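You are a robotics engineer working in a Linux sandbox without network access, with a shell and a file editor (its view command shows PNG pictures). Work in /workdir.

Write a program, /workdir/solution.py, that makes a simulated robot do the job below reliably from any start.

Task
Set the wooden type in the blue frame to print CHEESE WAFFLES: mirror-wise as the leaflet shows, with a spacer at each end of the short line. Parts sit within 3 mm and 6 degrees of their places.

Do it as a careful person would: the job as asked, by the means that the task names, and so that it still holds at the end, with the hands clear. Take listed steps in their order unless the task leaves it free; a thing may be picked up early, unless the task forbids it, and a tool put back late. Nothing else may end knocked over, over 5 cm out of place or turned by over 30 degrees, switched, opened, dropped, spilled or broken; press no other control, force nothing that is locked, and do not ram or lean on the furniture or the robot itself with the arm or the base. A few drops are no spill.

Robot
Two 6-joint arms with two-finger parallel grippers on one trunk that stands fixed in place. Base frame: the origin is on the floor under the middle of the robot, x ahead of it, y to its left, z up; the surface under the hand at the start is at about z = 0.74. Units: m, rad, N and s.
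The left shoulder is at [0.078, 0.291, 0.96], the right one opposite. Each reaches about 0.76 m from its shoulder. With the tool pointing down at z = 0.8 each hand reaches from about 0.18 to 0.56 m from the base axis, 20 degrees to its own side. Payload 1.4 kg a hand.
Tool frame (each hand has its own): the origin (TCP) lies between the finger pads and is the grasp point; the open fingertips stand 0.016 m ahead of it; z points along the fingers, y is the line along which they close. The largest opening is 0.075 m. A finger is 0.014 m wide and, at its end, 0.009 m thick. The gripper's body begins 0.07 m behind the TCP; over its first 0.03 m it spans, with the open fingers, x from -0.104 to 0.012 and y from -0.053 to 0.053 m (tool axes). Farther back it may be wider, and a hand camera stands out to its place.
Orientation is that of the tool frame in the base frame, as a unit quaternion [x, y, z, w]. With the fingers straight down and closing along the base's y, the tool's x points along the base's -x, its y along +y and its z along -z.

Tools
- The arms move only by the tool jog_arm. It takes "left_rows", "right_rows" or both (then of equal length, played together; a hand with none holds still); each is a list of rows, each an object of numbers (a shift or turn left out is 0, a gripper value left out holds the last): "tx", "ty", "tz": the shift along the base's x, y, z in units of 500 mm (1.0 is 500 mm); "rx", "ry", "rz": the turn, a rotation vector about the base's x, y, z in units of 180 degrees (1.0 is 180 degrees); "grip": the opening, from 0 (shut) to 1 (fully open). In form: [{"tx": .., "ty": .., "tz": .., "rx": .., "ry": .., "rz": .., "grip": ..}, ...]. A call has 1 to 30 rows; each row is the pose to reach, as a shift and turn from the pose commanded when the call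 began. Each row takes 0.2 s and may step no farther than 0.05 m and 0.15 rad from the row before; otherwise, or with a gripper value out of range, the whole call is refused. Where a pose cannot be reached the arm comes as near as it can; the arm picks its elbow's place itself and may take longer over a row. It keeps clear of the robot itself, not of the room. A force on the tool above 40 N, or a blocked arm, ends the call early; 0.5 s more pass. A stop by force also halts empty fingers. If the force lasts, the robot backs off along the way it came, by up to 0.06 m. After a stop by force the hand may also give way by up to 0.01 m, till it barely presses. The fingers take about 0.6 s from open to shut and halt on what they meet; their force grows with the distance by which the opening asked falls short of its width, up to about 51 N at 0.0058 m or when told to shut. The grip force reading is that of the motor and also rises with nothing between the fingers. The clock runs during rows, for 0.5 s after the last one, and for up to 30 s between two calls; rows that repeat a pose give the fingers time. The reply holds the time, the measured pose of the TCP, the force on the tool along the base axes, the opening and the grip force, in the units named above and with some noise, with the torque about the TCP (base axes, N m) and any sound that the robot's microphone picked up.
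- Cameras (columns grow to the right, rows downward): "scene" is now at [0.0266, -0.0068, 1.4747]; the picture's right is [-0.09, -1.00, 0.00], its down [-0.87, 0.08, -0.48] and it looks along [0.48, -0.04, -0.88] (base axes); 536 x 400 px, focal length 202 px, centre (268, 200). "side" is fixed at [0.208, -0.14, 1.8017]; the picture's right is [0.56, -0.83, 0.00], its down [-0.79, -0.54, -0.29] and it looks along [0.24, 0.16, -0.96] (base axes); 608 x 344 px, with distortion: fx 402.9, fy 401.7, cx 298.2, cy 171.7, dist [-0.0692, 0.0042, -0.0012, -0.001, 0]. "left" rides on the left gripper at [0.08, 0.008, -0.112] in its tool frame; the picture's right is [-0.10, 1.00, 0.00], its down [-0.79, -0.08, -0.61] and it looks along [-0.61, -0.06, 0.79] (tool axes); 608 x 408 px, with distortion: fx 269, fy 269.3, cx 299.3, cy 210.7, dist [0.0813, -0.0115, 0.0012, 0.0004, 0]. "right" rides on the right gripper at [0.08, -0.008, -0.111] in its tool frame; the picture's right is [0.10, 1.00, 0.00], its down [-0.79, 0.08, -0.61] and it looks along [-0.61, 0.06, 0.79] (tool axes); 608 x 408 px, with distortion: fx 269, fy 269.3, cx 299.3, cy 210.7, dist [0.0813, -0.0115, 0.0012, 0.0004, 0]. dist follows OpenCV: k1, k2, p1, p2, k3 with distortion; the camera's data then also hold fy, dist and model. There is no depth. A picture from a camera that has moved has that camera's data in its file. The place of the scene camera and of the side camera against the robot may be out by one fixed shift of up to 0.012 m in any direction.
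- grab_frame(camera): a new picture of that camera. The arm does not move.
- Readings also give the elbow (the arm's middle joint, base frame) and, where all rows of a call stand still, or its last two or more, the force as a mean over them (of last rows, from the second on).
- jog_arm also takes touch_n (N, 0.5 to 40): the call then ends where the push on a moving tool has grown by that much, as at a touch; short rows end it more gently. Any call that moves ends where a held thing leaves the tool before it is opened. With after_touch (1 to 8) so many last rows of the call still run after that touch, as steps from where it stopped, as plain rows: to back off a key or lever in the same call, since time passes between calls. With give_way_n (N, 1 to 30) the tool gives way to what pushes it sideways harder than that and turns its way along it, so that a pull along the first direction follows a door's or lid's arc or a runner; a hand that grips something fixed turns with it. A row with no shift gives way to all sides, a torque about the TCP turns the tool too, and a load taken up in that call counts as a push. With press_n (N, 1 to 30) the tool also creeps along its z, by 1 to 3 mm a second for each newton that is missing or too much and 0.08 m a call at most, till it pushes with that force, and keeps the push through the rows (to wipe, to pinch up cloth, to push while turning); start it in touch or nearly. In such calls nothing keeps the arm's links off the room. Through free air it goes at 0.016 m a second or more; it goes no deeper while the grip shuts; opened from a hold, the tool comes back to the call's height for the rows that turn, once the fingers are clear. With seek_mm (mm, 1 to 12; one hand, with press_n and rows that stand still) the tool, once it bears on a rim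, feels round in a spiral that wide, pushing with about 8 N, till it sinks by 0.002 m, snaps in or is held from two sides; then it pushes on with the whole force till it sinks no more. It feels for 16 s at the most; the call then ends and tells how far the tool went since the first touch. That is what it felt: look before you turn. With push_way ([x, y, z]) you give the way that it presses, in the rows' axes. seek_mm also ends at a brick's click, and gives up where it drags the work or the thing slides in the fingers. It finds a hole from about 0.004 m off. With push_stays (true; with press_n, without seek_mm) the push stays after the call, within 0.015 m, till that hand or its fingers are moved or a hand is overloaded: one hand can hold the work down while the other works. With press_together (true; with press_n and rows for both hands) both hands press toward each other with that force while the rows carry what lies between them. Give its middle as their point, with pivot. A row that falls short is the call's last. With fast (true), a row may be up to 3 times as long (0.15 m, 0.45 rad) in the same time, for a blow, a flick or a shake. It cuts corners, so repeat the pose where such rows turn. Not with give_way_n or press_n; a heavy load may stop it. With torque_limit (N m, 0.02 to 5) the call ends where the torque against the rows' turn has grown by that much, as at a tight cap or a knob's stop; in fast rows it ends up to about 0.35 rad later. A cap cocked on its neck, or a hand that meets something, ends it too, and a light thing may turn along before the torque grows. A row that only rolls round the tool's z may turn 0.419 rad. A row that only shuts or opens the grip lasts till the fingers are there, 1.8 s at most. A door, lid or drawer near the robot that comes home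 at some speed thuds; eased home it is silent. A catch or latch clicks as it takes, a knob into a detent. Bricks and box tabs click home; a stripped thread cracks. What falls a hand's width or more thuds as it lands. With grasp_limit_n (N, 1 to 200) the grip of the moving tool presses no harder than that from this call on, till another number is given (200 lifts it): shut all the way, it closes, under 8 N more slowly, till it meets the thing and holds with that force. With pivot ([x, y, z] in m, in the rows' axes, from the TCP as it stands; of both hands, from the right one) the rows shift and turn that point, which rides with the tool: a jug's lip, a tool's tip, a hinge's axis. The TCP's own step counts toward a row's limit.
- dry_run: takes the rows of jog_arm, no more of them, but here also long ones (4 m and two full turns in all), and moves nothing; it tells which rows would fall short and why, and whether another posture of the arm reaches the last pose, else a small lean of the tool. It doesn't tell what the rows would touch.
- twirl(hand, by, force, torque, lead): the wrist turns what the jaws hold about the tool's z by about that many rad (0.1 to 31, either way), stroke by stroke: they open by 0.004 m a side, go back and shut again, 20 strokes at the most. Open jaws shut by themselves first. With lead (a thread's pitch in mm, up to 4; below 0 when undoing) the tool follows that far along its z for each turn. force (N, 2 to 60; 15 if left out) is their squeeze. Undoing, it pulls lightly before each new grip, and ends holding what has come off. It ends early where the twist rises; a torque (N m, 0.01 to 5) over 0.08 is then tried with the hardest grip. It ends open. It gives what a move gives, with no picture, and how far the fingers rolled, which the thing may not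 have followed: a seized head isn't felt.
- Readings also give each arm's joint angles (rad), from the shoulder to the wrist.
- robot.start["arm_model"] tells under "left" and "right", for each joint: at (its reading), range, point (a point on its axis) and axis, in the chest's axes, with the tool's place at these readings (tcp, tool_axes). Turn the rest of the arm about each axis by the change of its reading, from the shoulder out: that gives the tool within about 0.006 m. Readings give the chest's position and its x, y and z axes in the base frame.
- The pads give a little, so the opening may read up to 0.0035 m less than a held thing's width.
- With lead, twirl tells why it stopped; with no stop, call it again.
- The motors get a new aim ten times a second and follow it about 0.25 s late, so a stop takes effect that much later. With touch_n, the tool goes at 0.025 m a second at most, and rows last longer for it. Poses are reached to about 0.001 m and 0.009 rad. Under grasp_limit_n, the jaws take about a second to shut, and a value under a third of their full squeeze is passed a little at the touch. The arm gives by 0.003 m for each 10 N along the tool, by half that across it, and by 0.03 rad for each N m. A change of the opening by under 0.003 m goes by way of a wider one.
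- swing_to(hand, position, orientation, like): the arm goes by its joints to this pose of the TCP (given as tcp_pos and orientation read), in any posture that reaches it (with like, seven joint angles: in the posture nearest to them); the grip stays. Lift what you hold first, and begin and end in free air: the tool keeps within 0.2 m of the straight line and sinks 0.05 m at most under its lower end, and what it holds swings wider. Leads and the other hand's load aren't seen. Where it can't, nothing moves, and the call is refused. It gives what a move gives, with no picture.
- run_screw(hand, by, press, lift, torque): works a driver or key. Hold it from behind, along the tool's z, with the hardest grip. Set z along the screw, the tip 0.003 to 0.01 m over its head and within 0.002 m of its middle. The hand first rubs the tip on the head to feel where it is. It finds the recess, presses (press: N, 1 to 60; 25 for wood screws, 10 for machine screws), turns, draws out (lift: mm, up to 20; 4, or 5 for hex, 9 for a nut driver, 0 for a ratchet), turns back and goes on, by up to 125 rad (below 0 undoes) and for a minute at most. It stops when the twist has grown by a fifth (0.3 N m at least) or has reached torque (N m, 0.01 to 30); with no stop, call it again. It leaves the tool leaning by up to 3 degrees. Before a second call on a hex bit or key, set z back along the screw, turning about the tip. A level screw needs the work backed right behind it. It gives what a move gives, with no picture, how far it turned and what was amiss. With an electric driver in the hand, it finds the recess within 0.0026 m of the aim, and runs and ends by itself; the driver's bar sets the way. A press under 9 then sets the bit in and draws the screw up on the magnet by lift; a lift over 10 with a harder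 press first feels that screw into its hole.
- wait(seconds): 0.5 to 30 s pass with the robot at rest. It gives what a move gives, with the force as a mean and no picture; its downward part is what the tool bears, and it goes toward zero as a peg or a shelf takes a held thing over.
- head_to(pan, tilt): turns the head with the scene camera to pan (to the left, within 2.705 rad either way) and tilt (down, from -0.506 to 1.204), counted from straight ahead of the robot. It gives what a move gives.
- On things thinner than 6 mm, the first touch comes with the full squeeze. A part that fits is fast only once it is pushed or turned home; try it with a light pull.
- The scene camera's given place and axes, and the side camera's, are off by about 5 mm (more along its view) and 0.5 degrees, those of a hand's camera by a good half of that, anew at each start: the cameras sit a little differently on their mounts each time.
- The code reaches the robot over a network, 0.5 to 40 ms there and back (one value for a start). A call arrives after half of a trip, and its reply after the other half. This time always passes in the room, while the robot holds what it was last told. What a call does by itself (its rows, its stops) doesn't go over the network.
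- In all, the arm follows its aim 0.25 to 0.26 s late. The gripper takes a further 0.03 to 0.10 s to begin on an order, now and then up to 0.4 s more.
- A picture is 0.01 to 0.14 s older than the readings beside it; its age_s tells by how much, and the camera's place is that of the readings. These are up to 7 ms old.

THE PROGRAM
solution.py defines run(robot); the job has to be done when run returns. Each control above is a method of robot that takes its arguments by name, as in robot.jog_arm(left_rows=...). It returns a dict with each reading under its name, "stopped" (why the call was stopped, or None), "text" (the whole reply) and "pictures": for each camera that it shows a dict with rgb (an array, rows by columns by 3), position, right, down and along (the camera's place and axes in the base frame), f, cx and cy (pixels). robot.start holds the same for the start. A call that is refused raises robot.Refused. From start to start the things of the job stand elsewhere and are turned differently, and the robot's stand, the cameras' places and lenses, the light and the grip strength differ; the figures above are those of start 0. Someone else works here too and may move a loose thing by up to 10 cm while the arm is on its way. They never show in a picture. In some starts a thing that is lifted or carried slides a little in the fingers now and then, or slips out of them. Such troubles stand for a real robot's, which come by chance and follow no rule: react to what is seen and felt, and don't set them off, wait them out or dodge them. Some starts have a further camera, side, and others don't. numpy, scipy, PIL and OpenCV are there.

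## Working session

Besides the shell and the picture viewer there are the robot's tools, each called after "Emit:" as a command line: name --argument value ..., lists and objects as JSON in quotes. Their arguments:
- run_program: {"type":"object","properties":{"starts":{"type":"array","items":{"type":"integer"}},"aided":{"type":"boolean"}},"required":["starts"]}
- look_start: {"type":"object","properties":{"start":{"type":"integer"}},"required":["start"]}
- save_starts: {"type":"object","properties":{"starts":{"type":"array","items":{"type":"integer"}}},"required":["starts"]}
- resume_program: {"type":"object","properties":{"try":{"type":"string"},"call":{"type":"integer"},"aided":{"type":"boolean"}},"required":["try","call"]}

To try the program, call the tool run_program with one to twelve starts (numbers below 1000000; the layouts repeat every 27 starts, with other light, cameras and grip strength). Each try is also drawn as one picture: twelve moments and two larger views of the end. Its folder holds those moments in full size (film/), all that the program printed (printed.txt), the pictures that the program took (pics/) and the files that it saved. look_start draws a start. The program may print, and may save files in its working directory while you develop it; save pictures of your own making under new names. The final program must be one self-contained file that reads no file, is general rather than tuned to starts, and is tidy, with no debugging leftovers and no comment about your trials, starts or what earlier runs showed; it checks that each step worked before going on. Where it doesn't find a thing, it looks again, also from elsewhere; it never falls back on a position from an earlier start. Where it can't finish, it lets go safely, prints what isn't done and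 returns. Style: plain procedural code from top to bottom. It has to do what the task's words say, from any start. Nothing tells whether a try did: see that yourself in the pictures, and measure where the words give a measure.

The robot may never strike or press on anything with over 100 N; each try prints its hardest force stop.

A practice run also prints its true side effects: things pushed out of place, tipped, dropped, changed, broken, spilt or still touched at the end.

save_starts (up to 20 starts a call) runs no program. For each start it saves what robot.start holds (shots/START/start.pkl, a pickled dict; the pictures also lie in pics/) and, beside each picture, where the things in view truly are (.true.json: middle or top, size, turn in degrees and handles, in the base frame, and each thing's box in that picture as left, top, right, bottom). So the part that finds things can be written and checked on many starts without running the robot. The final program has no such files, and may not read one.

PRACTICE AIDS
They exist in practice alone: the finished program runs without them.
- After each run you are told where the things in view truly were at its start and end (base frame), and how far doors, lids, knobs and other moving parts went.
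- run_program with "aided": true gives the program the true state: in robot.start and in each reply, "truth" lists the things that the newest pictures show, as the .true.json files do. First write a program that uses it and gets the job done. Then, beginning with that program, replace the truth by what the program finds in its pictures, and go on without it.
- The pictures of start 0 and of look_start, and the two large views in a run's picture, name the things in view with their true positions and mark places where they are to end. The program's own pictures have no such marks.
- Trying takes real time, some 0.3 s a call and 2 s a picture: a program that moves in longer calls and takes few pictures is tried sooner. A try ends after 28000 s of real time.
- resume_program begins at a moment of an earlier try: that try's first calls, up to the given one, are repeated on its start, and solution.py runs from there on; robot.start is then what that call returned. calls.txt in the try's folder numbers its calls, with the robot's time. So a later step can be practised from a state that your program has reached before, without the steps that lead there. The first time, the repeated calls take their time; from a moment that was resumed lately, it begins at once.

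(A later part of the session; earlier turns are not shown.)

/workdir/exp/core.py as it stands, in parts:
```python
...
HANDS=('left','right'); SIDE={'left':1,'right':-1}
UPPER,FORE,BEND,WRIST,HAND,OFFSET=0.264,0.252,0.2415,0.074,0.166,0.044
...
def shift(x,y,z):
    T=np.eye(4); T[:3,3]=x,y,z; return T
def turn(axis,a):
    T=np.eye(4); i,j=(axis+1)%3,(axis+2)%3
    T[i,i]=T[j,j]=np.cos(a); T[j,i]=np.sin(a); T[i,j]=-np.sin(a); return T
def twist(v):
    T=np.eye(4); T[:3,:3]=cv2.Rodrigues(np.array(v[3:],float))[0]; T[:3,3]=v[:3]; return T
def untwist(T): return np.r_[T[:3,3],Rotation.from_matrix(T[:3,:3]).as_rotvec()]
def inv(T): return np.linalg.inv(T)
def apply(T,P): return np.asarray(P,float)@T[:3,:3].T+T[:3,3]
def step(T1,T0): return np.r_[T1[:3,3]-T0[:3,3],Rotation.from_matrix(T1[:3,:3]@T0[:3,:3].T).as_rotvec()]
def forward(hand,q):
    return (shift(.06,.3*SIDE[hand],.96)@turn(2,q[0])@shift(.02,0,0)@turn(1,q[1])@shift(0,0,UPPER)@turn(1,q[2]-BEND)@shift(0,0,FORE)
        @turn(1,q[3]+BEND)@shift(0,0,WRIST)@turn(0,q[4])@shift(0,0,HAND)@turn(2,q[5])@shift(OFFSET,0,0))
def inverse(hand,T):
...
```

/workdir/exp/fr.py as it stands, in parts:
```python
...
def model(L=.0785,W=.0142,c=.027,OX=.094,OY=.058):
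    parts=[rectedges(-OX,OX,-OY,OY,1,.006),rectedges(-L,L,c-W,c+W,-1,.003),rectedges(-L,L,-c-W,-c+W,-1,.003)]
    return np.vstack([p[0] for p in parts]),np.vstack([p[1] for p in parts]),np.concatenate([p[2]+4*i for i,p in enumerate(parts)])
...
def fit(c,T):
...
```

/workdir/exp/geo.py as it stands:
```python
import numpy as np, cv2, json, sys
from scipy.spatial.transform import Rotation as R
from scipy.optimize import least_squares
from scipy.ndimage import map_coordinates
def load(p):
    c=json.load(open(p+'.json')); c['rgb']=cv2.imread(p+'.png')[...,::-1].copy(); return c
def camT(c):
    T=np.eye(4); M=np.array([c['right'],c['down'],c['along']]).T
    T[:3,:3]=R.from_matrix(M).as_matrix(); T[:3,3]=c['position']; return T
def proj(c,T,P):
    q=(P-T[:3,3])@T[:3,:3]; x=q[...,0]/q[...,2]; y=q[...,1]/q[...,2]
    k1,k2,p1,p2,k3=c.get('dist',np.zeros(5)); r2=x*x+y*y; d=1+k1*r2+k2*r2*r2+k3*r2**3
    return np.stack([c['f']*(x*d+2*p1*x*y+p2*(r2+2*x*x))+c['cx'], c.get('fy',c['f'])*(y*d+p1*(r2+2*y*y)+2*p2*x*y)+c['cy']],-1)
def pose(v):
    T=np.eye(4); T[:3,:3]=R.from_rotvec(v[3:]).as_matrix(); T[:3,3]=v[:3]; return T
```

Emit:
run_program --starts '[0,27,54,81]' --aided true

```text
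start 0: the program ran to its end; ended at 350 s after 198 calls; force stops 0; side effects: none; picture: runs/006_start0/film.png
truly, at the start (base frame, m): type frame middle [0.381, -0.034, 0.751], turned 95.0 degrees; letter c block middle [0.538, -0.233, 0.752], turned 70.0 degrees; letter h block middle [0.544, -0.376, 0.752], turned -35.0 degrees; letter e block middle [0.28, 0.204, 0.752], turned 179.0 degrees; letter e block middle [0.375, -0.265, 0.757], turned 109.0 degrees; letter s block middle [0.487, -0.134, 0.752], turned -71.0 degrees; letter e block middle [0.577, 0.172, 0.752], turned -176.0 degrees; letter w block middle [0.281, 0.0, 0.752], turned 74.0 degrees; letter a block middle [0.507, 0.03, 0.752], turned -62.0 degrees; letter f block middle [0.327, -0.249, 0.757], turned -84.0 degrees; letter f block middle [0.322, 0.31, 0.752], turned 3.0 degrees; letter l block middle [0.543, -0.168, 0.752], turned -62.0 degrees; letter e block middle [0.598, 0.232, 0.752], turned 172.0 degrees; letter s block middle [0.499, -0.026, 0.752], turned -162.0 degrees; metal spacer middle [0.288, -0.082, 0.75], turned -156.0 degrees; metal spacer middle [0.319, 0.147, 0.755], turned -3.0 degrees
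truly, at the end (base frame, m): type frame middle [0.381, -0.034, 0.751], turned 95.0 degrees; letter c block middle [0.538, -0.233, 0.752], turned 70.0 degrees; letter h block middle [0.544, -0.376, 0.752], turned -35.0 degrees; letter e block middle [0.28, 0.204, 0.752], turned 179.0 degrees; letter e block middle [0.375, -0.265, 0.757], turned 109.0 degrees; letter s block middle [0.487, -0.134, 0.752], turned -71.0 degrees; letter e block middle [0.577, 0.172, 0.752], turned -176.0 degrees; letter w block middle [0.281, 0.0, 0.752], turned 74.0 degrees; letter a block middle [0.507, 0.03, 0.752], turned -62.0 degrees; letter f block middle [0.327, -0.249, 0.757], turned -84.0 degrees; letter f block middle [0.322, 0.31, 0.752], turned 3.0 degrees; letter l block middle [0.543, -0.168, 0.752], turned -62.0 degrees; letter e block middle [0.598, 0.232, 0.752], turned 172.0 degrees; letter s block middle [0.499, -0.026, 0.752], turned -162.0 degrees; metal spacer middle [0.288, -0.082, 0.75], turned -156.0 degrees; metal spacer middle [0.416, 0.171, 0.755], turned 11.0 degrees

start 27: the program ran to its end; ended at 350 s after 198 calls; force stops 0; side effects: none; picture: runs/006_start27/film.png
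truly, at the start (base frame, m): type frame middle [0.381, -0.034, 0.751], turned 95.0 degrees; letter c block middle [0.538, -0.233, 0.752], turned 70.0 degrees; letter h block middle [0.544, -0.376, 0.752], turned -35.0 degrees; letter e block middle [0.28, 0.204, 0.752], turned 179.0 degrees; letter e block middle [0.375, -0.265, 0.757], turned 109.0 degrees; letter s block middle [0.487, -0.134, 0.752], turned -71.0 degrees; letter e block middle [0.577, 0.172, 0.752], turned -176.0 degrees; letter w block middle [0.281, 0.0, 0.752], turned 74.0 degrees; letter a block middle [0.507, 0.03, 0.752], turned -62.0 degrees; letter f block middle [0.327, -0.249, 0.757], turned -84.0 degrees; letter f block middle [0.322, 0.31, 0.752], turned 3.0 degrees; letter l block middle [0.543, -0.168, 0.752], turned -62.0 degrees; letter e block middle [0.598, 0.232, 0.752], turned 172.0 degrees; letter s block middle [0.499, -0.026, 0.752], turned -162.0 degrees; metal spacer middle [0.288, -0.082, 0.75], turned -156.0 degrees; metal spacer middle [0.319, 0.147, 0.755], turned -3.0 degrees
truly, at the end (base frame, m): type frame middle [0.381, -0.034, 0.751], turned 95.0 degrees; letter c block middle [0.538, -0.233, 0.752], turned 70.0 degrees; letter h block middle [0.544, -0.376, 0.752], turned -35.0 degrees; letter e block middle [0.28, 0.204, 0.752], turned 179.0 degrees; letter e block middle [0.375, -0.265, 0.757], turned 109.0 degrees; letter s block middle [0.487, -0.134, 0.752], turned -71.0 degrees; letter e block middle [0.577, 0.172, 0.752], turned -176.0 degrees; letter w block middle [0.281, 0.0, 0.752], turned 74.0 degrees; letter a block middle [0.507, 0.03, 0.752], turned -62.0 degrees; letter f block middle [0.327, -0.249, 0.757], turned -84.0 degrees;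 letter f block middle [0.322, 0.31, 0.752], turned 3.0 degrees; letter l block middle [0.543, -0.168, 0.752], turned -62.0 degrees; letter e block middle [0.598, 0.232, 0.752], turned 172.0 degrees; letter s block middle [0.499, -0.026, 0.752], turned -162.0 degrees; metal spacer middle [0.288, -0.082, 0.75], turned -156.0 degrees; metal spacer middle [0.319, 0.147, 0.755], turned -3.0 degrees

start 54: the program ran to its end; ended at 354 s after 198 calls; force stops 0; side effects: none; picture: runs/006_start54/film.png
truly, at the start (base frame, m): type frame middle [0.381, -0.034, 0.751], turned 95.0 degrees; letter c block middle [0.538, -0.233, 0.752], turned 70.0 degrees; letter h block middle [0.544, -0.376, 0.752], turned -35.0 degrees; letter e block middle [0.28, 0.204, 0.752], turned 179.0 degrees; letter e block middle [0.375, -0.266, 0.757], turned 109.0 degrees; letter s block middle [0.487, -0.135, 0.752], turned -71.0 degrees; letter e block middle [0.577, 0.172, 0.752], turned -176.0 degrees; letter w block middle [0.281, 0.0, 0.752], turned 74.0 degrees; letter a block middle [0.507, 0.03, 0.752], turned -62.0 degrees; letter f block middle [0.326, -0.249, 0.757], turned -84.0 degrees; letter f block middle [0.322, 0.31, 0.752], turned 3.0 degrees; letter l block middle [0.543, -0.168, 0.752], turned -62.0 degrees; letter e block middle [0.598, 0.232, 0.752], turned 172.0 degrees; letter s block middle [0.499, -0.026, 0.752], turned -162.0 degrees; metal spacer middle [0.288, -0.083, 0.75], turned -156.0 degrees; metal spacer middle [0.319, 0.147, 0.755], turned -3.0 degrees
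truly, at the end (base frame, m): type frame middle [0.381, -0.034, 0.751], turned 95.0 degrees; letter c block middle [0.552, -0.316, 0.752], turned 71.0 degrees; letter h block middle [0.544, -0.376, 0.752], turned -35.0 degrees; letter e block middle [0.28, 0.204, 0.752], turned 179.0 degrees; letter e block middle [0.375, -0.266, 0.757], turned 109.0 degrees; letter s block middle [0.487, -0.135, 0.752], turned -71.0 degrees; letter e block middle [0.577, 0.172, 0.752], turned -176.0 degrees; letter w block middle [0.281, 0.0, 0.752], turned 74.0 degrees; letter a block middle [0.507, 0.03, 0.752], turned -62.0 degrees; letter f block middle [0.326, -0.249, 0.757], turned -84.0 degrees; letter f block middle [0.322, 0.31, 0.752], turned 3.0 degrees; letter l block middle [0.543, -0.168, 0.752], turned -62.0 degrees; letter e block middle [0.598, 0.232, 0.752], turned 172.0 degrees; letter s block middle [0.499, -0.026, 0.752], turned -162.0 degrees; metal spacer middle [0.288, -0.083, 0.75], turned -156.0 degrees; metal spacer middle [0.319, 0.147, 0.755], turned -3.0 degrees

start 81: the program ran to its end; ended at 354 s after 198 calls; force stops 0; side effects: none; picture: runs/006_start81/film.png
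truly, at the start (base frame, m): type frame middle [0.381, -0.034, 0.751], turned 95.0 degrees; letter c block middle [0.538, -0.233, 0.752], turned 70.0 degrees; letter h block middle [0.544, -0.376, 0.752], turned -35.0 degrees; letter e block middle [0.28, 0.204, 0.752], turned 179.0 degrees; letter e block middle [0.375, -0.266, 0.757], turned 109.0 degrees; letter s block middle [0.487, -0.135, 0.752], turned -71.0 degrees; letter e block middle [0.577, 0.172, 0.752], turned -176.0 degrees; letter w block middle [0.281, 0.0, 0.752], turned 74.0 degrees; letter a block middle [0.507, 0.03, 0.752], turned -62.0 degrees; letter f block middle [0.326, -0.249, 0.757], turned -84.0 degrees; letter f block middle [0.322, 0.31, 0.752], turned 3.0 degrees; letter l block middle [0.543, -0.168, 0.752], turned -62.0 degrees; letter e block middle [0.598, 0.232, 0.752], turned 172.0 degrees; letter s block middle [0.499, -0.026, 0.752], turned -162.0 degrees; metal spacer middle [0.288, -0.083, 0.75], turned -156.0 degrees; metal spacer middle [0.319, 0.147, 0.755], turned -3.0 degrees
truly, at the end (base frame, m): type frame middle [0.381, -0.034, 0.751], turned 95.0 degrees; letter c block middle [0.538, -0.233, 0.752], turned 70.0 degrees; letter h block middle [0.544, -0.376, 0.752], turned -35.0 degrees; letter e block middle [0.28, 0.204, 0.752], turned 179.0 degrees; letter e block middle [0.375, -0.266, 0.757], turned 109.0 degrees; letter s block middle [0.487, -0.135, 0.752], turned -71.0 degrees; letter e block middle [0.529, 0.225, 0.752], turned -177.0 degrees; letter w block middle [0.281, 0.0, 0.752], turned 74.0 degrees; letter a block middle [0.507, 0.03, 0.752], turned -62.0 degrees; letter f block middle [0.326, -0.249, 0.757], turned -84.0 degrees;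 letter f block middle [0.322, 0.31, 0.752], turned 3.0 degrees; letter l block middle [0.543, -0.168, 0.752], turned -62.0 degrees; letter e block middle [0.598, 0.232, 0.752], turned 172.0 degrees; letter s block middle [0.499, -0.026, 0.752], turned -162.0 degrees; metal spacer middle [0.288, -0.083, 0.75], turned -156.0 degrees; metal spacer middle [0.319, 0.147, 0.755], turned -3.0 degrees
```

```bash
ls -l --time-style=full-iso /workdir/runs/006*/log.pkl; df -h /workdir | tail -1
```

```text
-rw-r--r-- 1 agent agent 67681672 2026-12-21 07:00:19.128010387 +0000 /workdir/runs/006_start0/log.pkl
-rw-r--r-- 1 agent agent 67681672 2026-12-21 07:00:14.040010212 +0000 /workdir/runs/006_start27/log.pkl
-rw-r--r-- 1 agent agent 67681672 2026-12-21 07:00:07.892010000 +0000 /workdir/runs/006_start54/log.pkl
-rw-r--r-- 1 agent agent 67681672 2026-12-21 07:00:10.940010105 +0000 /workdir/runs/006_start81/log.pkl
/dev/vda        252G  2.0G   80G   3% /
```

```bash
cd /workdir/exp
cat > a4.py <<'EOF'
import pickle,sys
from core import *
import fr, geo
fr.P0,fr.N0,fr.K0=fr.model(.0786,.01455,.0271,.094,.058)
np.set_printoptions(precision=1,suppress=True,linewidth=200)
for run in sys.argv[1:]:
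    L=pickle.load(open(f'../runs/{run}/log.pkl','rb'))
    t=[t for t in L[0]['r']['truth'] if 'frame' in t['name']][0]; F=shift(*t['centre'][:2],.762)@turn(2,np.radians(t['yaw']))
    out=[]
    for i,e in enumerate(L):
        if e['tag']=='grab':
            c=e['r']['pictures'][e['h']]; T0=inv(F)@geo.camT(c)
            T,idx,m,n,sd,fra=fr.fit(c,T0); p=L[i-1]
            out.append(dict(h=e['h'],C=geo.camT(c),T=F@T,n=len(idx),fr=fra,tag=p['tag'],q=p['q'],q0=p['q0'],qc=p['qc'],goal=p['goal'],r=p['r']))
    pickle.dump(out,open(f'fit_{run}.pkl','wb'))
    for h in HANDS:
        for tag in('move','fine'):
            M=[e for e in L if e['tag']==tag and e['h']==h][2:]
            E=np.array([e['q']-e['goal'] for e in M]); X=np.array([step(forward(h,e['q']),forward(h,e['goal'])) for e in M])
            print(run,h,tag,'rms dq',np.sqrt((E**2).mean(0))*1e3,'rms dx',np.sqrt((X**2).mean(0))*1e3)
        M=[e for e in L if e['tag']=='move' and e['h']==h]; D=np.array([e['goal']-e['q0'] for e in M]); Ld=np.array([e['qc']-e['q'] for e in M])
        print('   lead+',[f'{Ld[D[:,j]>.02,j].mean()*1e3:.0f}±{Ld[D[:,j]>.02,j].std()*1e3:.0f}' for j in range(6)],'lead-',[f'{Ld[D[:,j]<-.02,j].mean()*1e3:.0f}±{Ld[D[:,j]<-.02,j].std()*1e3:.0f}' for j in range(6)])
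EOF
(python3 a4.py 006_start0 006_start27 > o1.txt &  python3 a4.py 006_start54 006_start81 > o2.txt; wait); cat o1.txt o2.txt
```

```text
006_start0 left move rms dq [2.1 5.6 7.3 5.2 3.5 2.9] rms dx [1.  0.8 2.  3.7 4.3 2.9]
006_start0 left fine rms dq [2.1 4.5 7.  4.9 2.  2.7] rms dx [0.9 1.3 1.4 4.6 2.7 3.2]
   lead+ ['7±2', '26±3', '12±6', '13±4', '17±3', '16±2'] lead- ['-7±2', '-27±4', '-19±5', '-14±4', '-17±3', '-16±3']
006_start0 right move rms dq [2.3 5.2 5.9 3.5 2.8 3.4] rms dx [0.9 1.1 1.7 3.4 3.9 2.3]
006_start0 right fine rms dq [2.1 3.5 5.4 3.3 3.3 2.4] rms dx [1.2 1.  1.2 3.8 4.7 3.5]
   lead+ ['7±2', '26±4', '15±4', '8±2', '15±3', '15±3'] lead- ['-6±2', '-30±4', '-18±4', '-14±3', '-14±2', '-15±3']
006_start27 left move rms dq [1.7 6.3 7.1 5.7 4.3 3. ] rms dx [0.9 0.9 2.1 4.9 5.4 2.7]
006_start27 left fine rms dq [1.7 4.7 9.7 5.3 3.3 2.9] rms dx [1.3 1.2 1.8 4.1 4.6 3.5]
   lead+ ['7±1', '27±4', '11±4', '13±6', '17±5', '15±3'] lead- ['-7±2', '-25±6', '-19±7', '-16±4', '-18±2', '-16±3']
006_start27 right move rms dq [1.8 4.8 6.9 4.8 3.  2.4] rms dx [1.  0.8 1.4 3.3 3.7 2.8]
006_start27 right fine rms dq [3.  3.4 4.2 3.1 2.9 2.9] rms dx [1.1 0.9 1.4 3.2 3.2 2.9]
   lead+ ['6±2', '25±5', '14±3', '7±5', '13±3', '14±2'] lead- ['-6±1', '-30±2', '-17±8', '-14±3', '-14±3', '-15±2']
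006_start54 left move rms dq [1.2 5.4 6.  5.2 3.8 2.8] rms dx [0.7 0.7 1.9 4.6 4.  2.9]
006_start54 left fine rms dq [1.9 2.7 5.7 4.3 3.1 3. ] rms dx [1.1 1.  1.  3.  3.7 4. ]
   lead+ ['8±1', '25±3', '15±3', '10±4', '18±4', '16±2'] lead- ['-8±1', '-28±4', '-15±6', '-17±4', '-18±3', '-18±2']
006_start54 right move rms dq [1.3 4.1 7.  4.6 3.2 2.8] rms dx [1.  0.8 1.7 3.4 4.5 2.9]
006_start54 right fine rms dq [1.7 4.4 7.1 4.6 2.2 3.6] rms dx [1.4 1.  1.6 2.6 4.3 3.5]
   lead+ ['7±1', '24±4', '15±2', '5±5', '14±3', '16±3'] lead- ['-6±1', '-30±3', '-13±9', '-13±2', '-14±3', '-15±2']
006_start81 left move rms dq [2.3 7.2 7.6 5.1 3.6 3.1] rms dx [0.6 1.1 2.1 4.4 4.8 3.1]
006_start81 left fine rms dq [ 2.1  4.6 11.2  4.9  2.6  2.8] rms dx [1.6 1.2 2.  4.6 6.2 2.8]
   lead+ ['8±2', '28±5', '13±6', '14±3', '17±4', '18±2'] lead- ['-7±2', '-26±6', '-21±6', '-17±4', '-18±3', '-16±3']
006_start81 right move rms dq [2.2 5.2 6.1 3.8 3.9 2.3] rms dx [1.1 0.9 1.7 3.9 3.7 3. ]
006_start81 right fine rms dq [2.4 5.5 5.9 3.9 2.2 2.6] rms dx [1.3 0.7 1.6 3.3 5.  4. ]
   lead+ ['6±2', '24±3', '15±5', '6±5', '13±3', '15±2'] lead- ['-6±2', '-31±4', '-14±6', '-13±3', '-14±4', '-16±2']
numpy/_core/_methods.py:222: RuntimeWarning: Degrees of freedom <= 0 for slice
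  ret = _var(a, axis=axis, dtype=dtype, out=out, ddof=ddof,
numpy/_core/_methods.py:180: RuntimeWarning: invalid value encountered in divide
  arrmean = um.true_divide(arrmean, div, out=arrmean,
numpy/_core/_methods.py:214: RuntimeWarning: invalid value encountered in scalar divide
  ret = ret.dtype.type(ret / rcount)
/workdir/exp/fr.py:50: RuntimeWarning: Mean of empty slice.
  return T,idx,m[idx],n[idx],s.fun[k].std(),k.mean()
numpy/_core/_methods.py:144: RuntimeWarning: invalid value encountered in scalar divide
  ret = ret.dtype.type(ret / rcount)
```

```bash
cd /workdir/exp; cat > a5.py <<'EOF'
import pickle,sys
from core import *
from scipy.optimize import least_squares
np.set_printoptions(precision=1,suppress=True,linewidth=200)
def camX(h):
    s=SIDE[h]; M=np.array([[-.1*s,1,0],[-.79,-.08*s,-.61],[-.61,-.06*s,.79]]).T; T=shift(.0804,.008*s,-.1118); T[:3,:3]=Rotation.from_matrix(M).as_matrix(); return T
Xs={h:[] for h in HANDS}
runs=['006_start0','006_start27','006_start54','006_start81']
for run in runs:
    for o in pickle.load(open(f'fit_{run}.pkl','rb')): Xs[o['h']].append(untwist(inv(camX(o['h']))@inv(forward(o['h'],o['q']))@o['C']))
X={}
for h in HANDS:
    a=np.array(Xs[h]); print(h,a.mean(0)*1e3,a.std(0)*1e3,[b.mean(0)*1e3 for b in a.reshape(4,-1,6)][:2],a[:28].std(0)*1e3); X[h]=camX(h)@twist(a.mean(0))
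    print('  X',(untwist(X[h])*1e3).round(1))
def grav(h,q):
    E=lambda q:(lambda T:9.8*(1.4*.132*np.cos(q[1])+1.0*(.264*np.cos(q[1])+.126*np.cos(q[1]+q[2]-BEND))+.85*(apply(T,[-OFFSET,0,-HAND])[2])+.7*apply(T,[-.035,0,-.085])[2]))(forward(h,q))
    return -np.array([(E(q+np.eye(6)[i]*1e-4)-E(q))/1e-4 for i in range(6)])
for run in runs:
  for h in HANDS:
    out=[o for o in pickle.load(open(f'fit_{run}.pkl','rb')) if o['h']==h]
    last=np.zeros(6); pl=np.zeros(6)
    for o in out:
        o['qc_']=inverse(h,o['C']@inv(X[h])); d=o['q']-o['q0']; last=np.where(abs(d)>.004,np.sign(d),last); o['s']=last.copy(); o['g']=grav(h,o['q'])
    out=[o for o in out if o['fr']>.9 and o['n']>300]
    print(run,h,len(out))
    for name,mask,key in(('offs',[0,0,0],'q'),('offs camq',[0,0,0],'qc_'),('sag',[1,0,0],'qc_'),('sag+play',[1,1,0],'qc_'),('all',[1,1,1],'qc_')):
        def res(x,full=False):
            r=np.array([step(o['T']@inv(X[h]),twist(np.r_[x[12:14],0,0,0,x[14]])@forward(h,o[key]+x[:6]+mask[0]*x[15:21]*(o['g']-out[0]['g'])+mask[1]*x[21:27]*o['s']+mask[2]*x[27:33]*np.tanh(o['g']/.03))@twist(x[6:12])) for o in out])
            if full: return r
            return np.r_[(r/[.0005,.0005,.0005,.002,.002,.002]).ravel(),x[:6]/.05,x[6:9]/.003,x[9:12]/.006,x[12:14]/.001,x[14]/.005,x[15:21]/.05,x[21:]/.02]
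        s=least_squares(res,np.zeros(33),loss='soft_l1'); r=res(s.x,True); x=s.x*1e3
        print('   %-9s'%name,r.std(0)*1e3,*(('off',x[:6],'X',x[6:12],'\n        sag',x[15:21],'play',x[21:27],x[27:33]) if name=='all' else ()))
EOF
python3 a5.py 2>&1 | head -44
```

```text
left [-0.2 -0.1  0.3 -1.1  0.7 -2.1] [0.8 0.8 0.8 1.  1.2 1.2] [array([-0.4, -0.2,  0.3, -1.1,  0.5, -2.3]), array([-0.3, -0.3,  0.2, -1.1,  0.8, -2.3])] [0.7 0.7 0.8 0.9 1.1 1.2]
  X [  80.2    7.8 -111.5 -496.3 -547.3 1601.6]
right [ 0.1 -0.3  1.  -1.3 -0.7  2.1] [0.9 0.9 0.8 0.9 1.3 1.2] [array([ 0.1, -0.1,  0.8, -1.3, -0.9,  2. ]), array([-0. , -0.3,  0.9, -1.4, -0.5,  2. ])] [1.  0.7 0.8 1.  1.2 1. ]
  X [  80.    -7.9 -110.9 -533.5 -483.8 1415.4]
006_start0 left 27
   offs      [1.  1.  0.7 3.6 3.9 3.8]
   offs camq [1.1 0.9 1.1 4.  4.  3.7]
   sag       [1.  0.9 1.  3.  4.  3.7]
   sag+play  [0.6 0.6 1.  2.3 3.7 1.5]
   all       [0.7 0.6 1.  2.4 3.4 1.5] off [-15.7  14.1 -14.1 -16.6  -9.4   9.3] X [ 0.8  2.7 -5.5 -2.3 -7.5 -0.2] 
        sag [  0.   -0.4  -9.4  -0.1 -17.9   0.8] play [-2.7 -0.5 -0.2 -1.3 -2.9 -1.1] [-0.   2.2 -2.2  2.8  1.   4.2]
006_start0 right 15
   offs      [ 2.   2.7  1.8 16.4  4.1  5.1]
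   offs camq [ 2.3  3.   1.9 15.7  4.1  5. ]
   sag       [1.4 3.6 1.9 9.2 7.6 5.3]
   sag+play  [1.4 3.9 1.8 8.9 5.8 4.2]
   all       [1.6 3.9 1.7 9.4 4.8 3.4] off [ 15.2  35.6 -82.6  87.6  47.4 -13.9] X [-3.  -9.1  8.4 -6.2  7.3  0.4] 
        sag [ -0.    0.5  -3.3  -9.9 -41.9  -2.7] play [-2.9 -0.8  1.8 -0.7 -2.8 -0.2] [-0.   4.8 -7.3  7.6  6.9 -9.7]
006_start27 left 23
   offs      [0.9 1.  0.6 3.9 3.5 3.1]
   offs camq [1.1 1.  0.9 4.2 3.2 3.3]
   sag       [1.1 1.  0.9 3.  3.8 3.3]
   sag+play  [0.5 0.8 0.7 2.5 3.3 1.5]
   all       [0.6 0.8 0.7 2.4 2.9 1.5] off [-18.1  16.9 -16.1 -14.7 -10.1   7.8] X [ 1.8 -2.  -3.2  4.9 -3.6  0.4] 
        sag [ 0.   0.8 -0.7 -9.3 20.1  0.2] play [-3.  -0.7  1.4  0.3 -2.7 -1.1] [ 0.   2.6 -2.5  3.1 -2.8  1. ]
006_start27 right 8
   offs      [ 2.8  1.6  1.4 17.3  3.2  3.7]
   offs camq [ 2.9  1.4  1.6 17.3  2.8  3.5]
   sag       [ 2.5  1.4  1.5 10.1  8.   3.6]
   sag+play  [2.9 1.4 1.7 9.7 4.2 1.8]
   all       [2.7 1.6 1.7 9.4 4.3 1.6] off [ 16.7  25.6 -64.7  70.1  42.9 -20. ] X [-0.4 -5.6  8.9 -1.7  2.1  0.2] 
        sag [ -0.   -0.4   4.8 -10.3 -18.3  -0.4] play [-3.4 -1.7 -0.3 -2.4 -5.1 -0.9] [-0.   3.7 -6.7  5.5  3.4 -2.7]
006_start54 left 2
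   offs      [1.2 0.5 0.  1.5 0.3 5.2]
   offs camq [1.2 0.9 0.1 2.6 0.3 4.8]
   sag       [1.2 0.9 0.1 2.4 0.4 4.8]
   sag+play  [0.1 0.1 0.1 0.5 0.4 0.1]
   all       [0.1 0.1 0.1 0.5 0.4 0.1] off [-15.7 -10.5  20.  -22.8 -11.   -3.8] X [ 1.3  1.1  0.4  1.2 -1.3 -0.2] 
        sag [-0.  -0.6 -1.8  0.2 -0.   0. ] play [-4.  -1.6 -3.  -0.9 -1.7 -1.1] [-0.  -1.6  3.  -3.3 -1.7  0.1]
006_start54 right 28
   offs      [1.6 1.9 1.7 8.4 3.1 3. ]
   offs camq [1.7 1.8 1.7 8.3 3.  3. ]
   sag       [1.4 1.7 1.6 8.1 3.3 2.9]
   sag+play  [1.2 1.5 1.5 7.1 3.4 1.4]
```

```bash
cd /workdir/exp; python3 -c "
import pickle,cv2,numpy as np
ims=[]
for run in ['006_start0','006_start27','006_start54','006_start81']:
    L=pickle.load(open(f'../runs/{run}/log.pkl','rb')); F=pickle.load(open(f'fit_{run}.pkl','rb'))
    G=[e for e in L if e['tag']=='grab']
    print(run,[(o['n'],round(float(o['fr']),2)) for o in F[::7]])
    ims.append(np.vstack([cv2.resize(G[i]['r']['pictures'][G[i]['h']]['rgb'][20:200,180:420],None,fx=2,fy=2,interpolation=cv2.INTER_CUBIC) for i in (4,32)]))
cv2.imwrite('../view/a.png',np.hstack(ims)[...,::-1])
"
```

```text
006_start0 [(471, 0.98), (320, 0.9), (544, 1.0), (408, 0.97), (360, 0.91), (364, 0.95), (383, 1.0), (537, 0.99)]
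006_start27 [(393, 0.92), (226, 0.84), (531, 0.99), (337, 0.97), (271, 0.93), (257, 0.95), (292, 1.0), (516, 1.0)]
006_start54 [(183, 0.93), (77, 0.93), (306, 0.99), (137, 1.0), (470, 0.97), (419, 0.96), (499, 0.99), (554, 1.0)]
006_start81 [(361, 0.94), (192, 0.93), (485, 0.99), (284, 0.99), (71, 0.72), (132, 0.85), (0, nan), (336, 0.98)]
```

View /workdir/view/a.png

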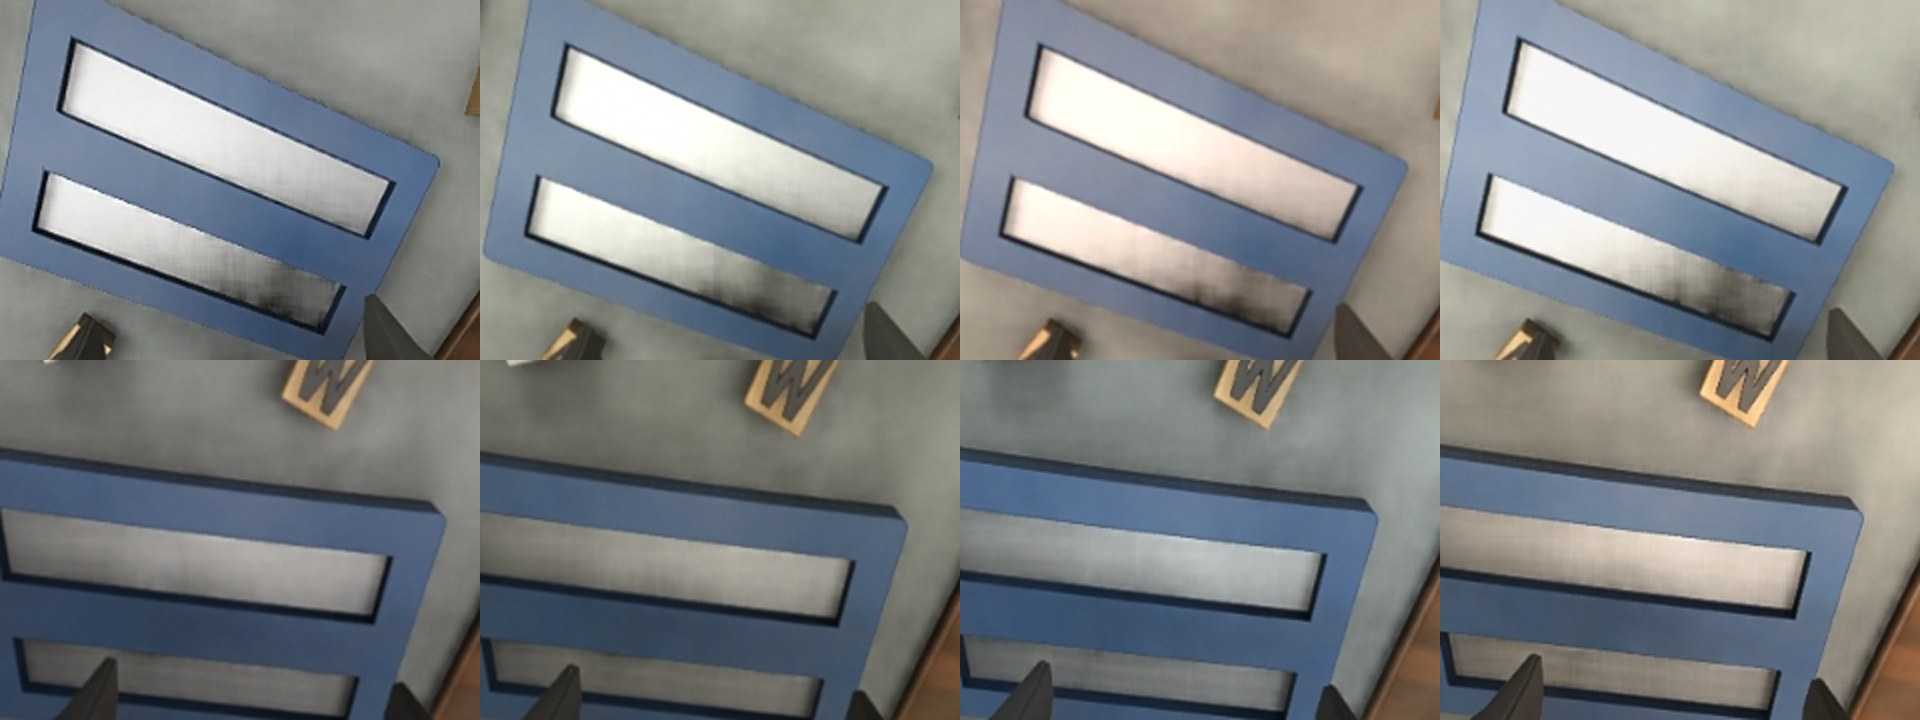

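```bash
cd /workdir/exp; cat > vis.py <<'EOF'
from core import *
TABLE,RIM=0.74,0.762
def mount(hand):
    s=SIDE[hand]
    return shift(.0801,.0079*s,-.1113)@turn(1,-.6565)@turn(0,.06*s)@turn(2,np.pi/2+.082*s)
def lens(p):
    K=np.array([[p['f'],0,p['cx']],[0,p.get('fy',p['f']),p['cy']],[0,0,1.]])
    return K,np.array(p.get('dist',np.zeros(5)),float)
def pixels(pic,P):
    """camera-frame points -> pixels"""
    z=np.maximum(P[...,2],1e-3); x=np.clip(P[...,0]/z,-1.7,1.7); y=np.clip(P[...,1]/z,-1.7,1.7)
    k1,k2,p1,p2,k3=pic['dist']; r=x*x+y*y; d=1+r*(k1+r*(k2+r*k3)); K=pic['K']
    return np.stack([K[0,0]*(x*d+2*p1*x*y+p2*(r+2*x*x))+K[0,2],K[1,1]*(y*d+p1*(r+2*y*y)+2*p2*x*y)+K[1,2]],-1)
def project(pic,P): return pixels(pic,apply(inv(pic['pose']),P))
def sample(img,uv,border=cv2.BORDER_CONSTANT):
    uv=uv.astype(np.float32); return cv2.remap(img,uv[...,0],uv[...,1],cv2.INTER_LINEAR,borderMode=border)
def balance(rgb):
    img=rgb.astype(np.float32); px=img[:rgb.shape[0]*3//4:3,::3].reshape(-1,3); px=px[(px.min(1)>55)&(px.max(1)<235)]
    tint=np.log(px/px[:,1:2]); mid=np.zeros(3)
    for r in(.25,.12,.06):
        near=np.abs(tint-mid).max(1)<r
        if near.sum()>50: mid=np.median(tint[near],0); level=np.median(px[near,1])
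    return (img/np.exp(mid)*128/level).astype(np.float32)
def blueness(img): return (img[...,2]-img[...,0])/(img[...,2]+img[...,0]+20)
def picture(p,pose=None):
    K,d=lens(p)
    if pose is None:
        pose=shift(*p['position']); pose[:3,:3]=Rotation.from_matrix(np.array([p['right'],p['down'],p['along']]).T).as_matrix()
    return dict(img=balance(p['rgb']),K=K,dist=d,pose=pose)

BODY=0.021; RELIEF=0.002; STROKE=0.0031
def arc(cx,cy,rx,ry,a0,a1,n):
    return [(cx+rx*np.cos(a),cy+ry*np.sin(a)) for a in np.radians(np.linspace(a0,a1,n+1))]
GLYPH={'L':[[(-5.5,9.7),(-5.5,-9.7),(5.5,-9.7)]],
 'E':[[(6,9.7),(-6,9.7),(-6,-9.7),(6,-9.7)],[(-6,0),(3,0)]],
 'F':[[(5.5,9.7),(-5.5,9.7),(-5.5,-9.7)],[(-5.5,.5),(3,.5)]],
 'H':[[(-6.5,9.7),(-6.5,-9.7)],[(6.5,9.7),(6.5,-9.7)],[(-6.5,0),(6.5,0)]],
 'A':[[(-7.5,-9.7),(0,9.7),(7.5,-9.7)],[(-5,-3.5),(5,-3.5)]],
 'W':[[(-8,9.7),(-4,-9.7),(0,4),(4,-9.7),(8,9.7)]],
 'C':[arc(1,0,6.5,9.7,50,310,10)],
 'O':[arc(0,0,7,9.7,0,360,14)],
 'S':[arc(0,4.85,5.5,4.85,35,270,7),arc(0,-4.85,5.5,4.85,90,-145,7)],
 'U':[[(-6.5,9.7)]+arc(0,-3.2,6.5,6.5,180,360,6)+[(6.5,9.7)]],
 'P':[[(-5.5,-9.7),(-5.5,9.7)]+arc(.5,4.5,5.2,5.2,90,-90,6)+[(-5.5,-.7)]]}
def strokes(lines,w=None,cap=1.):
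    w=w or STROKE; quads=[]
    for line in lines:
        pts=np.array(line)*[-1e-3,1e-3]
        for i,(a,b) in enumerate(zip(pts,pts[1:])):
            t=(b-a)/np.linalg.norm(b-a)*w/2; n=np.array([-t[1],t[0]]); k=cap if np.linalg.norm(b-a)>.006 else .3
            quads.append([a-k*t+n,b+k*t+n,b+k*t-n,a-k*t-n])
    return np.array(quads)
FACES=[(1,3,7,5),(0,2,6,4),(2,3,7,6),(0,1,5,4),(4,5,7,6),(0,1,3,2)]
NORMALS=np.array([(1,0,0),(-1,0,0),(0,1,0),(0,-1,0),(0,0,1),(0,0,-1)],float)
def solid(size,quads=None,relief=None):
    sx,sy,sz=size; relief=relief or RELIEF
    corners=np.array([(x*sx/2,y*sy/2,z*sz) for z in(0,1) for y in(-1,1) for x in(-1,1)])
    letter=np.zeros((0,8,3)) if quads is None else np.concatenate([np.dstack([quads,np.full(quads.shape[:2],z)]) for z in(sz,sz+relief)],1)
    return dict(size=np.array(size),corners=corners,letter=letter)
SHAPE={k:solid((.022,.028,BODY),strokes(v)) for k,v in GLYPH.items()}; SHAPE['spacer']=solid((.011,.028,.02))
FINE=4
def draw(pic,shape,T,box):
    """T part in camera frame. Returns a label image, FINE times finer than the picture."""
    u0,v0,w,h=box; label=np.zeros((h*FINE,w*FINE),np.uint8)
    def px(P): return np.round(((pixels(pic,apply(T,P))-(u0,v0)+.5)*FINE-.5)*16).astype(np.int32)
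    eye=inv(T)[:3,3]; c=px(shape['corners']); top=False
    for k,face in enumerate(FACES):
        if (eye-shape['corners'][face[0]])@NORMALS[k]>0:
            cv2.fillConvexPoly(label,c[list(face)],k+1,shift=4); top|=k==4
    if top and len(shape['letter']):
        prisms=px(shape['letter'])
        for p in prisms: cv2.fillConvexPoly(label,cv2.convexHull(p),7,shift=4)
        for p in prisms: cv2.fillConvexPoly(label,p[4:],8,shift=4)
    return label
def blur(a,s): return cv2.GaussianBlur(a,(0,0),s)
def shrink(a,s): return blur(cv2.resize(a,None,fx=1/FINE,fy=1/FINE,interpolation=cv2.INTER_AREA),s)
def compare(pic,shape,T,soft):
    """Colours the faces of the part posed at T from the picture; returns what is needed to judge and improve T."""
    uv=pixels(pic,apply(T,shape['corners'])); H,W=pic['img'].shape[:2]; pad=int(8+3*soft)
    lo=np.maximum(np.floor(uv.min(0)).astype(int)-pad,0); hi=np.minimum(np.ceil(uv.max(0)).astype(int)+pad,(W,H))
    if (hi-lo).min()<2*pad or (hi-lo).max()>260: return None
    box=(*lo,*(hi-lo)); cut=np.s_[lo[1]:hi[1],lo[0]:hi[0]]
    img=blur(pic['img'][cut],soft) if soft else pic['img'][cut]; s=np.hypot(soft,.6)
    label=draw(pic,shape,T,box); ids=np.flatnonzero(np.bincount(label.ravel())>20); ids=ids[ids>0]
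    if not len(ids): return None
    cover=np.stack([shrink((label==k).astype(np.float32),s) for k in ids],-1); inside=cover.sum(-1)
    seen=pic['free'][cut] if 'free' in pic else np.ones(inside.shape,np.float32)
    out=(blur(inside,1+soft/2)<.03).astype(np.float32)+1e-6
    back=blur(img*out[...,None],2.5+soft)/blur(out,2.5+soft)[...,None]
    weight=(blur(inside,1)>.03)*seen
    if (inside*seen).sum()<30: return None
    v,u=np.mgrid[-1:1:label.shape[0]//FINE*1j,-1:1:label.shape[1]//FINE*1j]
    A=np.concatenate([cover,(cover*u[...,None])[...,ids<7],(cover*v[...,None])[...,ids<7]],-1).reshape(inside.size,-1)
    b=(img-back*(1-inside)[...,None]).reshape(-1,3); w=weight.ravel()
    ridge=np.diag(np.r_[np.full(len(ids),.01),np.full(A.shape[1]-len(ids),.5)])
    coef=np.linalg.solve((A.T*w)@A+ridge,(A.T*w)@b); resid=(b-A@coef).reshape(img.shape)
    colours=np.zeros((256,1,4),np.float32); colours[ids,0,:3]=(cover.reshape(inside.size,-1).T@(A@coef))/np.maximum((cover*inside[...,None]).sum((0,1)),1e-3)[:,None]; colours[ids,0,:3]=coef[:len(ids)]; colours[ids,0,3]=1
    k=len(ids); nb=(ids<7).sum(); cu=(cover*u[...,None]).sum((0,1))/cover.sum((0,1)); cv=(cover*v[...,None]).sum((0,1))/cover.sum((0,1))
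    colours[ids[:nb],0,:3]+=coef[k:k+nb]*cu[:nb,None]+coef[k+nb:]*cv[:nb,None]
    def paint(T2,shape2=shape):
        l=draw(pic,shape2,T2,box); a=shrink(cv2.LUT(cv2.merge([l]*4),colours),s)
        return a[...,:3]+back*(1-a[...,3:])
    return dict(resid=resid,weight=weight,paint=paint,colours=colours[:9,0,:3],ids=ids,img=img,inside=inside,cover=cover,back=back)
def fit_part(pic,shape,T,sigma,softs=(2,1.2,.6,0,0,0),extra=None):
    """T: part in the camera frame; sigma: how far it may be off, in its own axes about its top's middle."""
    top=shift(0,0,shape['size'][2]); start=T@top; x=np.zeros(6)
    for soft in softs:
        T=start@twist(x)@inv(top); c=compare(pic,shape,T,soft)
        if c is None: return None
        d=np.r_[[.002*T[2,3]]*3,[.1*T[2,3]]*3]*np.array([1,1,1,1,1,1.])
        J=np.stack([(c['paint'](start@twist(x+e)@inv(top))-c['paint'](start@twist(x-e)@inv(top))).reshape(-1,3)/(2*e.sum()) for e in np.diag(d)],-1)
        r=c['resid'].reshape(-1,3); e2=(r*r).sum(1); w=c['weight'].ravel(); scale=max(np.median(e2[w>0]),12)
        w=w/(1+e2/(6*scale))/(scale*6*(1+soft*soft)); Jw=(J*w[:,None,None]).reshape(-1,6)
        H=Jw.T@J.reshape(-1,6)+np.diag(1/np.square(sigma))
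        x+=np.linalg.solve(H,Jw.T@r.ravel()-x/np.square(sigma))*1.2
    T=start@twist(x)@inv(top)
    return dict(T=T,x=x,cov=np.linalg.inv(H),c=c,rms=np.sqrt((e2*c['weight'].ravel()).sum()/c['weight'].sum()/3))
EOF
cat > g3.py <<'EOF'
import pickle,time,sys
from vis import *
np.set_printoptions(precision=1,suppress=True,linewidth=200)
for h in HANDS: print(untwist(mount(h))*1e3)
out=[]
for run in ['006_start0','006_start27','006_start54','006_start81']:
    L=pickle.load(open(f'../runs/{run}/log.pkl','rb'))
    for i,e in enumerate(L):
        if e['tag']!='close': continue
        t=e['thing']; k='spacer' if 'spacer' in t['name'] else t['name'][7].upper()
        pic=picture(e['r']['pictures'][e['h']])
        if k=='spacer': continue
        # coarse: template search on the top plane
        z=t['centre'][2]+.011; g=np.arange(-.05,.05,.001); X,Y=np.meshgrid(g,g)
        top=sample(pic['img'],project(pic,np.stack([X+t['centre'][0],Y+t['centre'][1],0*X+z],-1)))[...,0]
        best=(-1,)
        for a in np.radians(np.arange(0,360,6)):
            tp=np.zeros((160,160),np.uint8); m=np.zeros((160,160),np.uint8); Rm=turn(2,a)[:2,:2]
            f=lambda P:np.round((P@Rm.T/.00025+79.5)*16).astype(np.int32)
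            cv2.fillConvexPoly(m,f(SHAPE[k]['corners'][[0,1,3,2],:2]),255,shift=4); tp[m>0]=255
            for q in SHAPE[k]['letter']: cv2.fillConvexPoly(tp,f(q[:4,:2]),60,shift=4)
            tp=cv2.resize(tp,(40,40),interpolation=cv2.INTER_AREA).astype(np.float32); m=(cv2.resize(m,(40,40),interpolation=cv2.INTER_AREA)>250).astype(np.float32)
            r=np.nan_to_num(cv2.matchTemplate(top,tp,cv2.TM_CCOEFF_NORMED,mask=m),posinf=0,neginf=0); j=np.unravel_index(r.argmax(),r.shape)
            if r.max()>best[0]: best=(r.max(),a,g[j[1]]+.0195,g[j[0]]+.0195)
        if best[0]<.6: continue
        W=shift(t['centre'][0]+best[2],t['centre'][1]+best[3],z-.023)@turn(2,best[1]); t0=time.time()
        f=fit_part(pic,SHAPE[k],inv(pic['pose'])@W,[.01,.01,.01,.08,.08,.1],(2,2,1.2,1.2,.6,.6,0,0,0))
        if f is None: continue
        if run=='006_start0': print(k,round(best[0],2),f['x']*1e3,np.sqrt(np.diag(f['cov']))*1e3,round(f['rms'],1),round(time.time()-t0,2))
        out.append((k,pic,f['T'],f['rms'],run))
pickle.dump(out,open('close.pkl','wb'))
EOF
python3 g3.py; cat > g4.py <<'EOF'
import pickle
from vis import *
D=pickle.load(open('close.pkl','rb')); tiles=[]
for k in GLYPH:
    X,Y=np.meshgrid(np.arange(-.015,.015,.0001),np.arange(.017,-.017,-.0001)); P=np.stack([X,Y,0*X+.0225],-1)
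    d=sorted([d for d in D if d[0]==k],key=lambda d:d[3])[:10]
    im=np.mean([cv2.remap(p['img'],*np.moveaxis(pixels(p,apply(T,P)).astype(np.float32),-1,0),cv2.INTER_CUBIC) for _,p,T,_,_ in d],0).clip(0,255).astype(np.uint8) if d else np.zeros(X.shape+(3,),np.uint8)
    for q in SHAPE[k]['letter']: cv2.polylines(im,[np.round(np.c_[q[:4,0]+.015,.017-q[:4,1]]/.0001).astype(np.int32)],True,(255,0,0))
    cv2.rectangle(im,(40,30),(260,310),(0,255,0)); tiles.append(im); print(k,len(d),end='; ')
tiles.append(0*im)
cv2.imwrite('../view/a.png',np.vstack([np.hstack(tiles[:6]),np.hstack(tiles[6:])])[...,::-1])
EOF
python3 g4.py
```

```text
[  80.1    7.9 -111.3 -497.9 -546.9 1606.2]
[  80.1   -7.9 -111.3 -532.4 -484.6 1410.8]
E 0.69 [ -0.9   2.2  -7.1 -19.3 -99.1  82.1] [0.  0.1 0.3 5.8 7.3 3.5] 17.3 0.3
E 0.7 [ -0.8  -0.6  -9.7  40.7  67.3 -23.1] [ 0.1  0.   0.3  6.2 13.   4.9] 19.2 0.16
W 0.86 [ 1.  -0.7 -3.   8.6 20.5 29.4] [0.  0.  0.2 2.8 3.6 2.4] 16.7 0.28
A 0.82 [  0.2  -0.4  -2.1  58.4 -71.  -12. ] [0.  0.1 0.2 4.6 1.7 2.5] 20.4 0.19
F 0.83 [ -0.1   0.2  -6.6 127.6 -25.2 -28.6] [0.  0.  0.4 9.  2.4 3.2] 11.8 0.15
S 0.84 [  0.6   1.   -5.  -96.9  16.9   3. ] [0.  0.  0.3 4.7 3.7 3.2] 12.0 0.34
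O 0.74 [  1.4  -2.5  -8.7  29.2  14.4 120.1] [0.  0.1 0.2 6.1 4.7 3.1] 11.8 0.22
O 0.76 [  -1.6    0.3   -6.9   46.6  -45.7 -101.9] [ 0.   0.   0.2 11.6  6.4  3.3] 12.4 0.28
O 0.72 [ -1.1   1.2  -7.4 -77.3 -20.7 -81. ] [0.  0.  0.2 4.7 4.9 2.4] 12.2 0.22
C 0.91 [ -0.5  -0.3  -0.2  20.9 -26.5  42.9] [0.  0.  0.2 5.4 3.8 3.2] 12.1 0.21
H 0.71 [  -0.    -0.3   -0.8 -164.5  109.7  -19.9] [0.  0.1 0.3 8.9 6.5 3.7] 12.0 0.18
H 0.66 [  1.1  -0.6  -4.9  28.2 161.   -9.5] [0.  0.  0.3 8.  6.7 3.6] 12.5 0.21
H 0.7 [  0.5  -0.5  -3.9  70.8 162.9 -16.4] [0.1 0.1 0.4 7.3 5.6 3.4] 12.9 0.19
E 0.82 [-0.1 -0.6 -2.1 61.1  2.9 -8. ] [0.  0.  0.1 4.5 1.5 1.6] 14.2 0.16
S 0.88 [ -0.6   0.5  -0.6 -42.2 -39.9  -5.4] [0.  0.  0.1 6.9 3.2 3. ] 9.0 0.19
F 0.86 [ -0.2   0.7  -2.4  55.4   1.9 -32.8] [0.  0.  0.1 5.8 6.6 1.6] 9.0 0.18
L 0.82 [ -0.   -0.8  -1.8 194.2 -25.7  25.1] [0.  0.  0.1 4.1 3.6 2.3] 8.7 0.21
L 0.85 [ -0.   -0.8  -0.3  16.4 -77.6  36.2] [0.  0.  0.2 3.5 3.8 2.4] 8.6 0.17
L 0.94 [-0.6 -0.2  2.8 55.6 16.2 33.4] [0.1 0.  0.2 3.6 3.7 2. ] 7.8 0.26
P 0.83 [ -0.3   0.6   1.1 123.1 -11.6  30.8] [0.1 0.  0.2 4.2 3.9 2.2] 8.3 0.33
P 0.85 [-0.  -0.1  0.5 86.6 12.1 47.9] [0.  0.1 0.2 4.9 4.9 2.2] 7.4 0.3
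P 0.89 [ 0.3  0.6 -0.1 16.7 22.5 41.9] [0.1 0.  0.1 5.  4.4 2.2] 9.1 0.29
L 10; E 10; F 8; H 10; A 4; W 4; C 4; O 10; S 8; U 8; P 10; 
```

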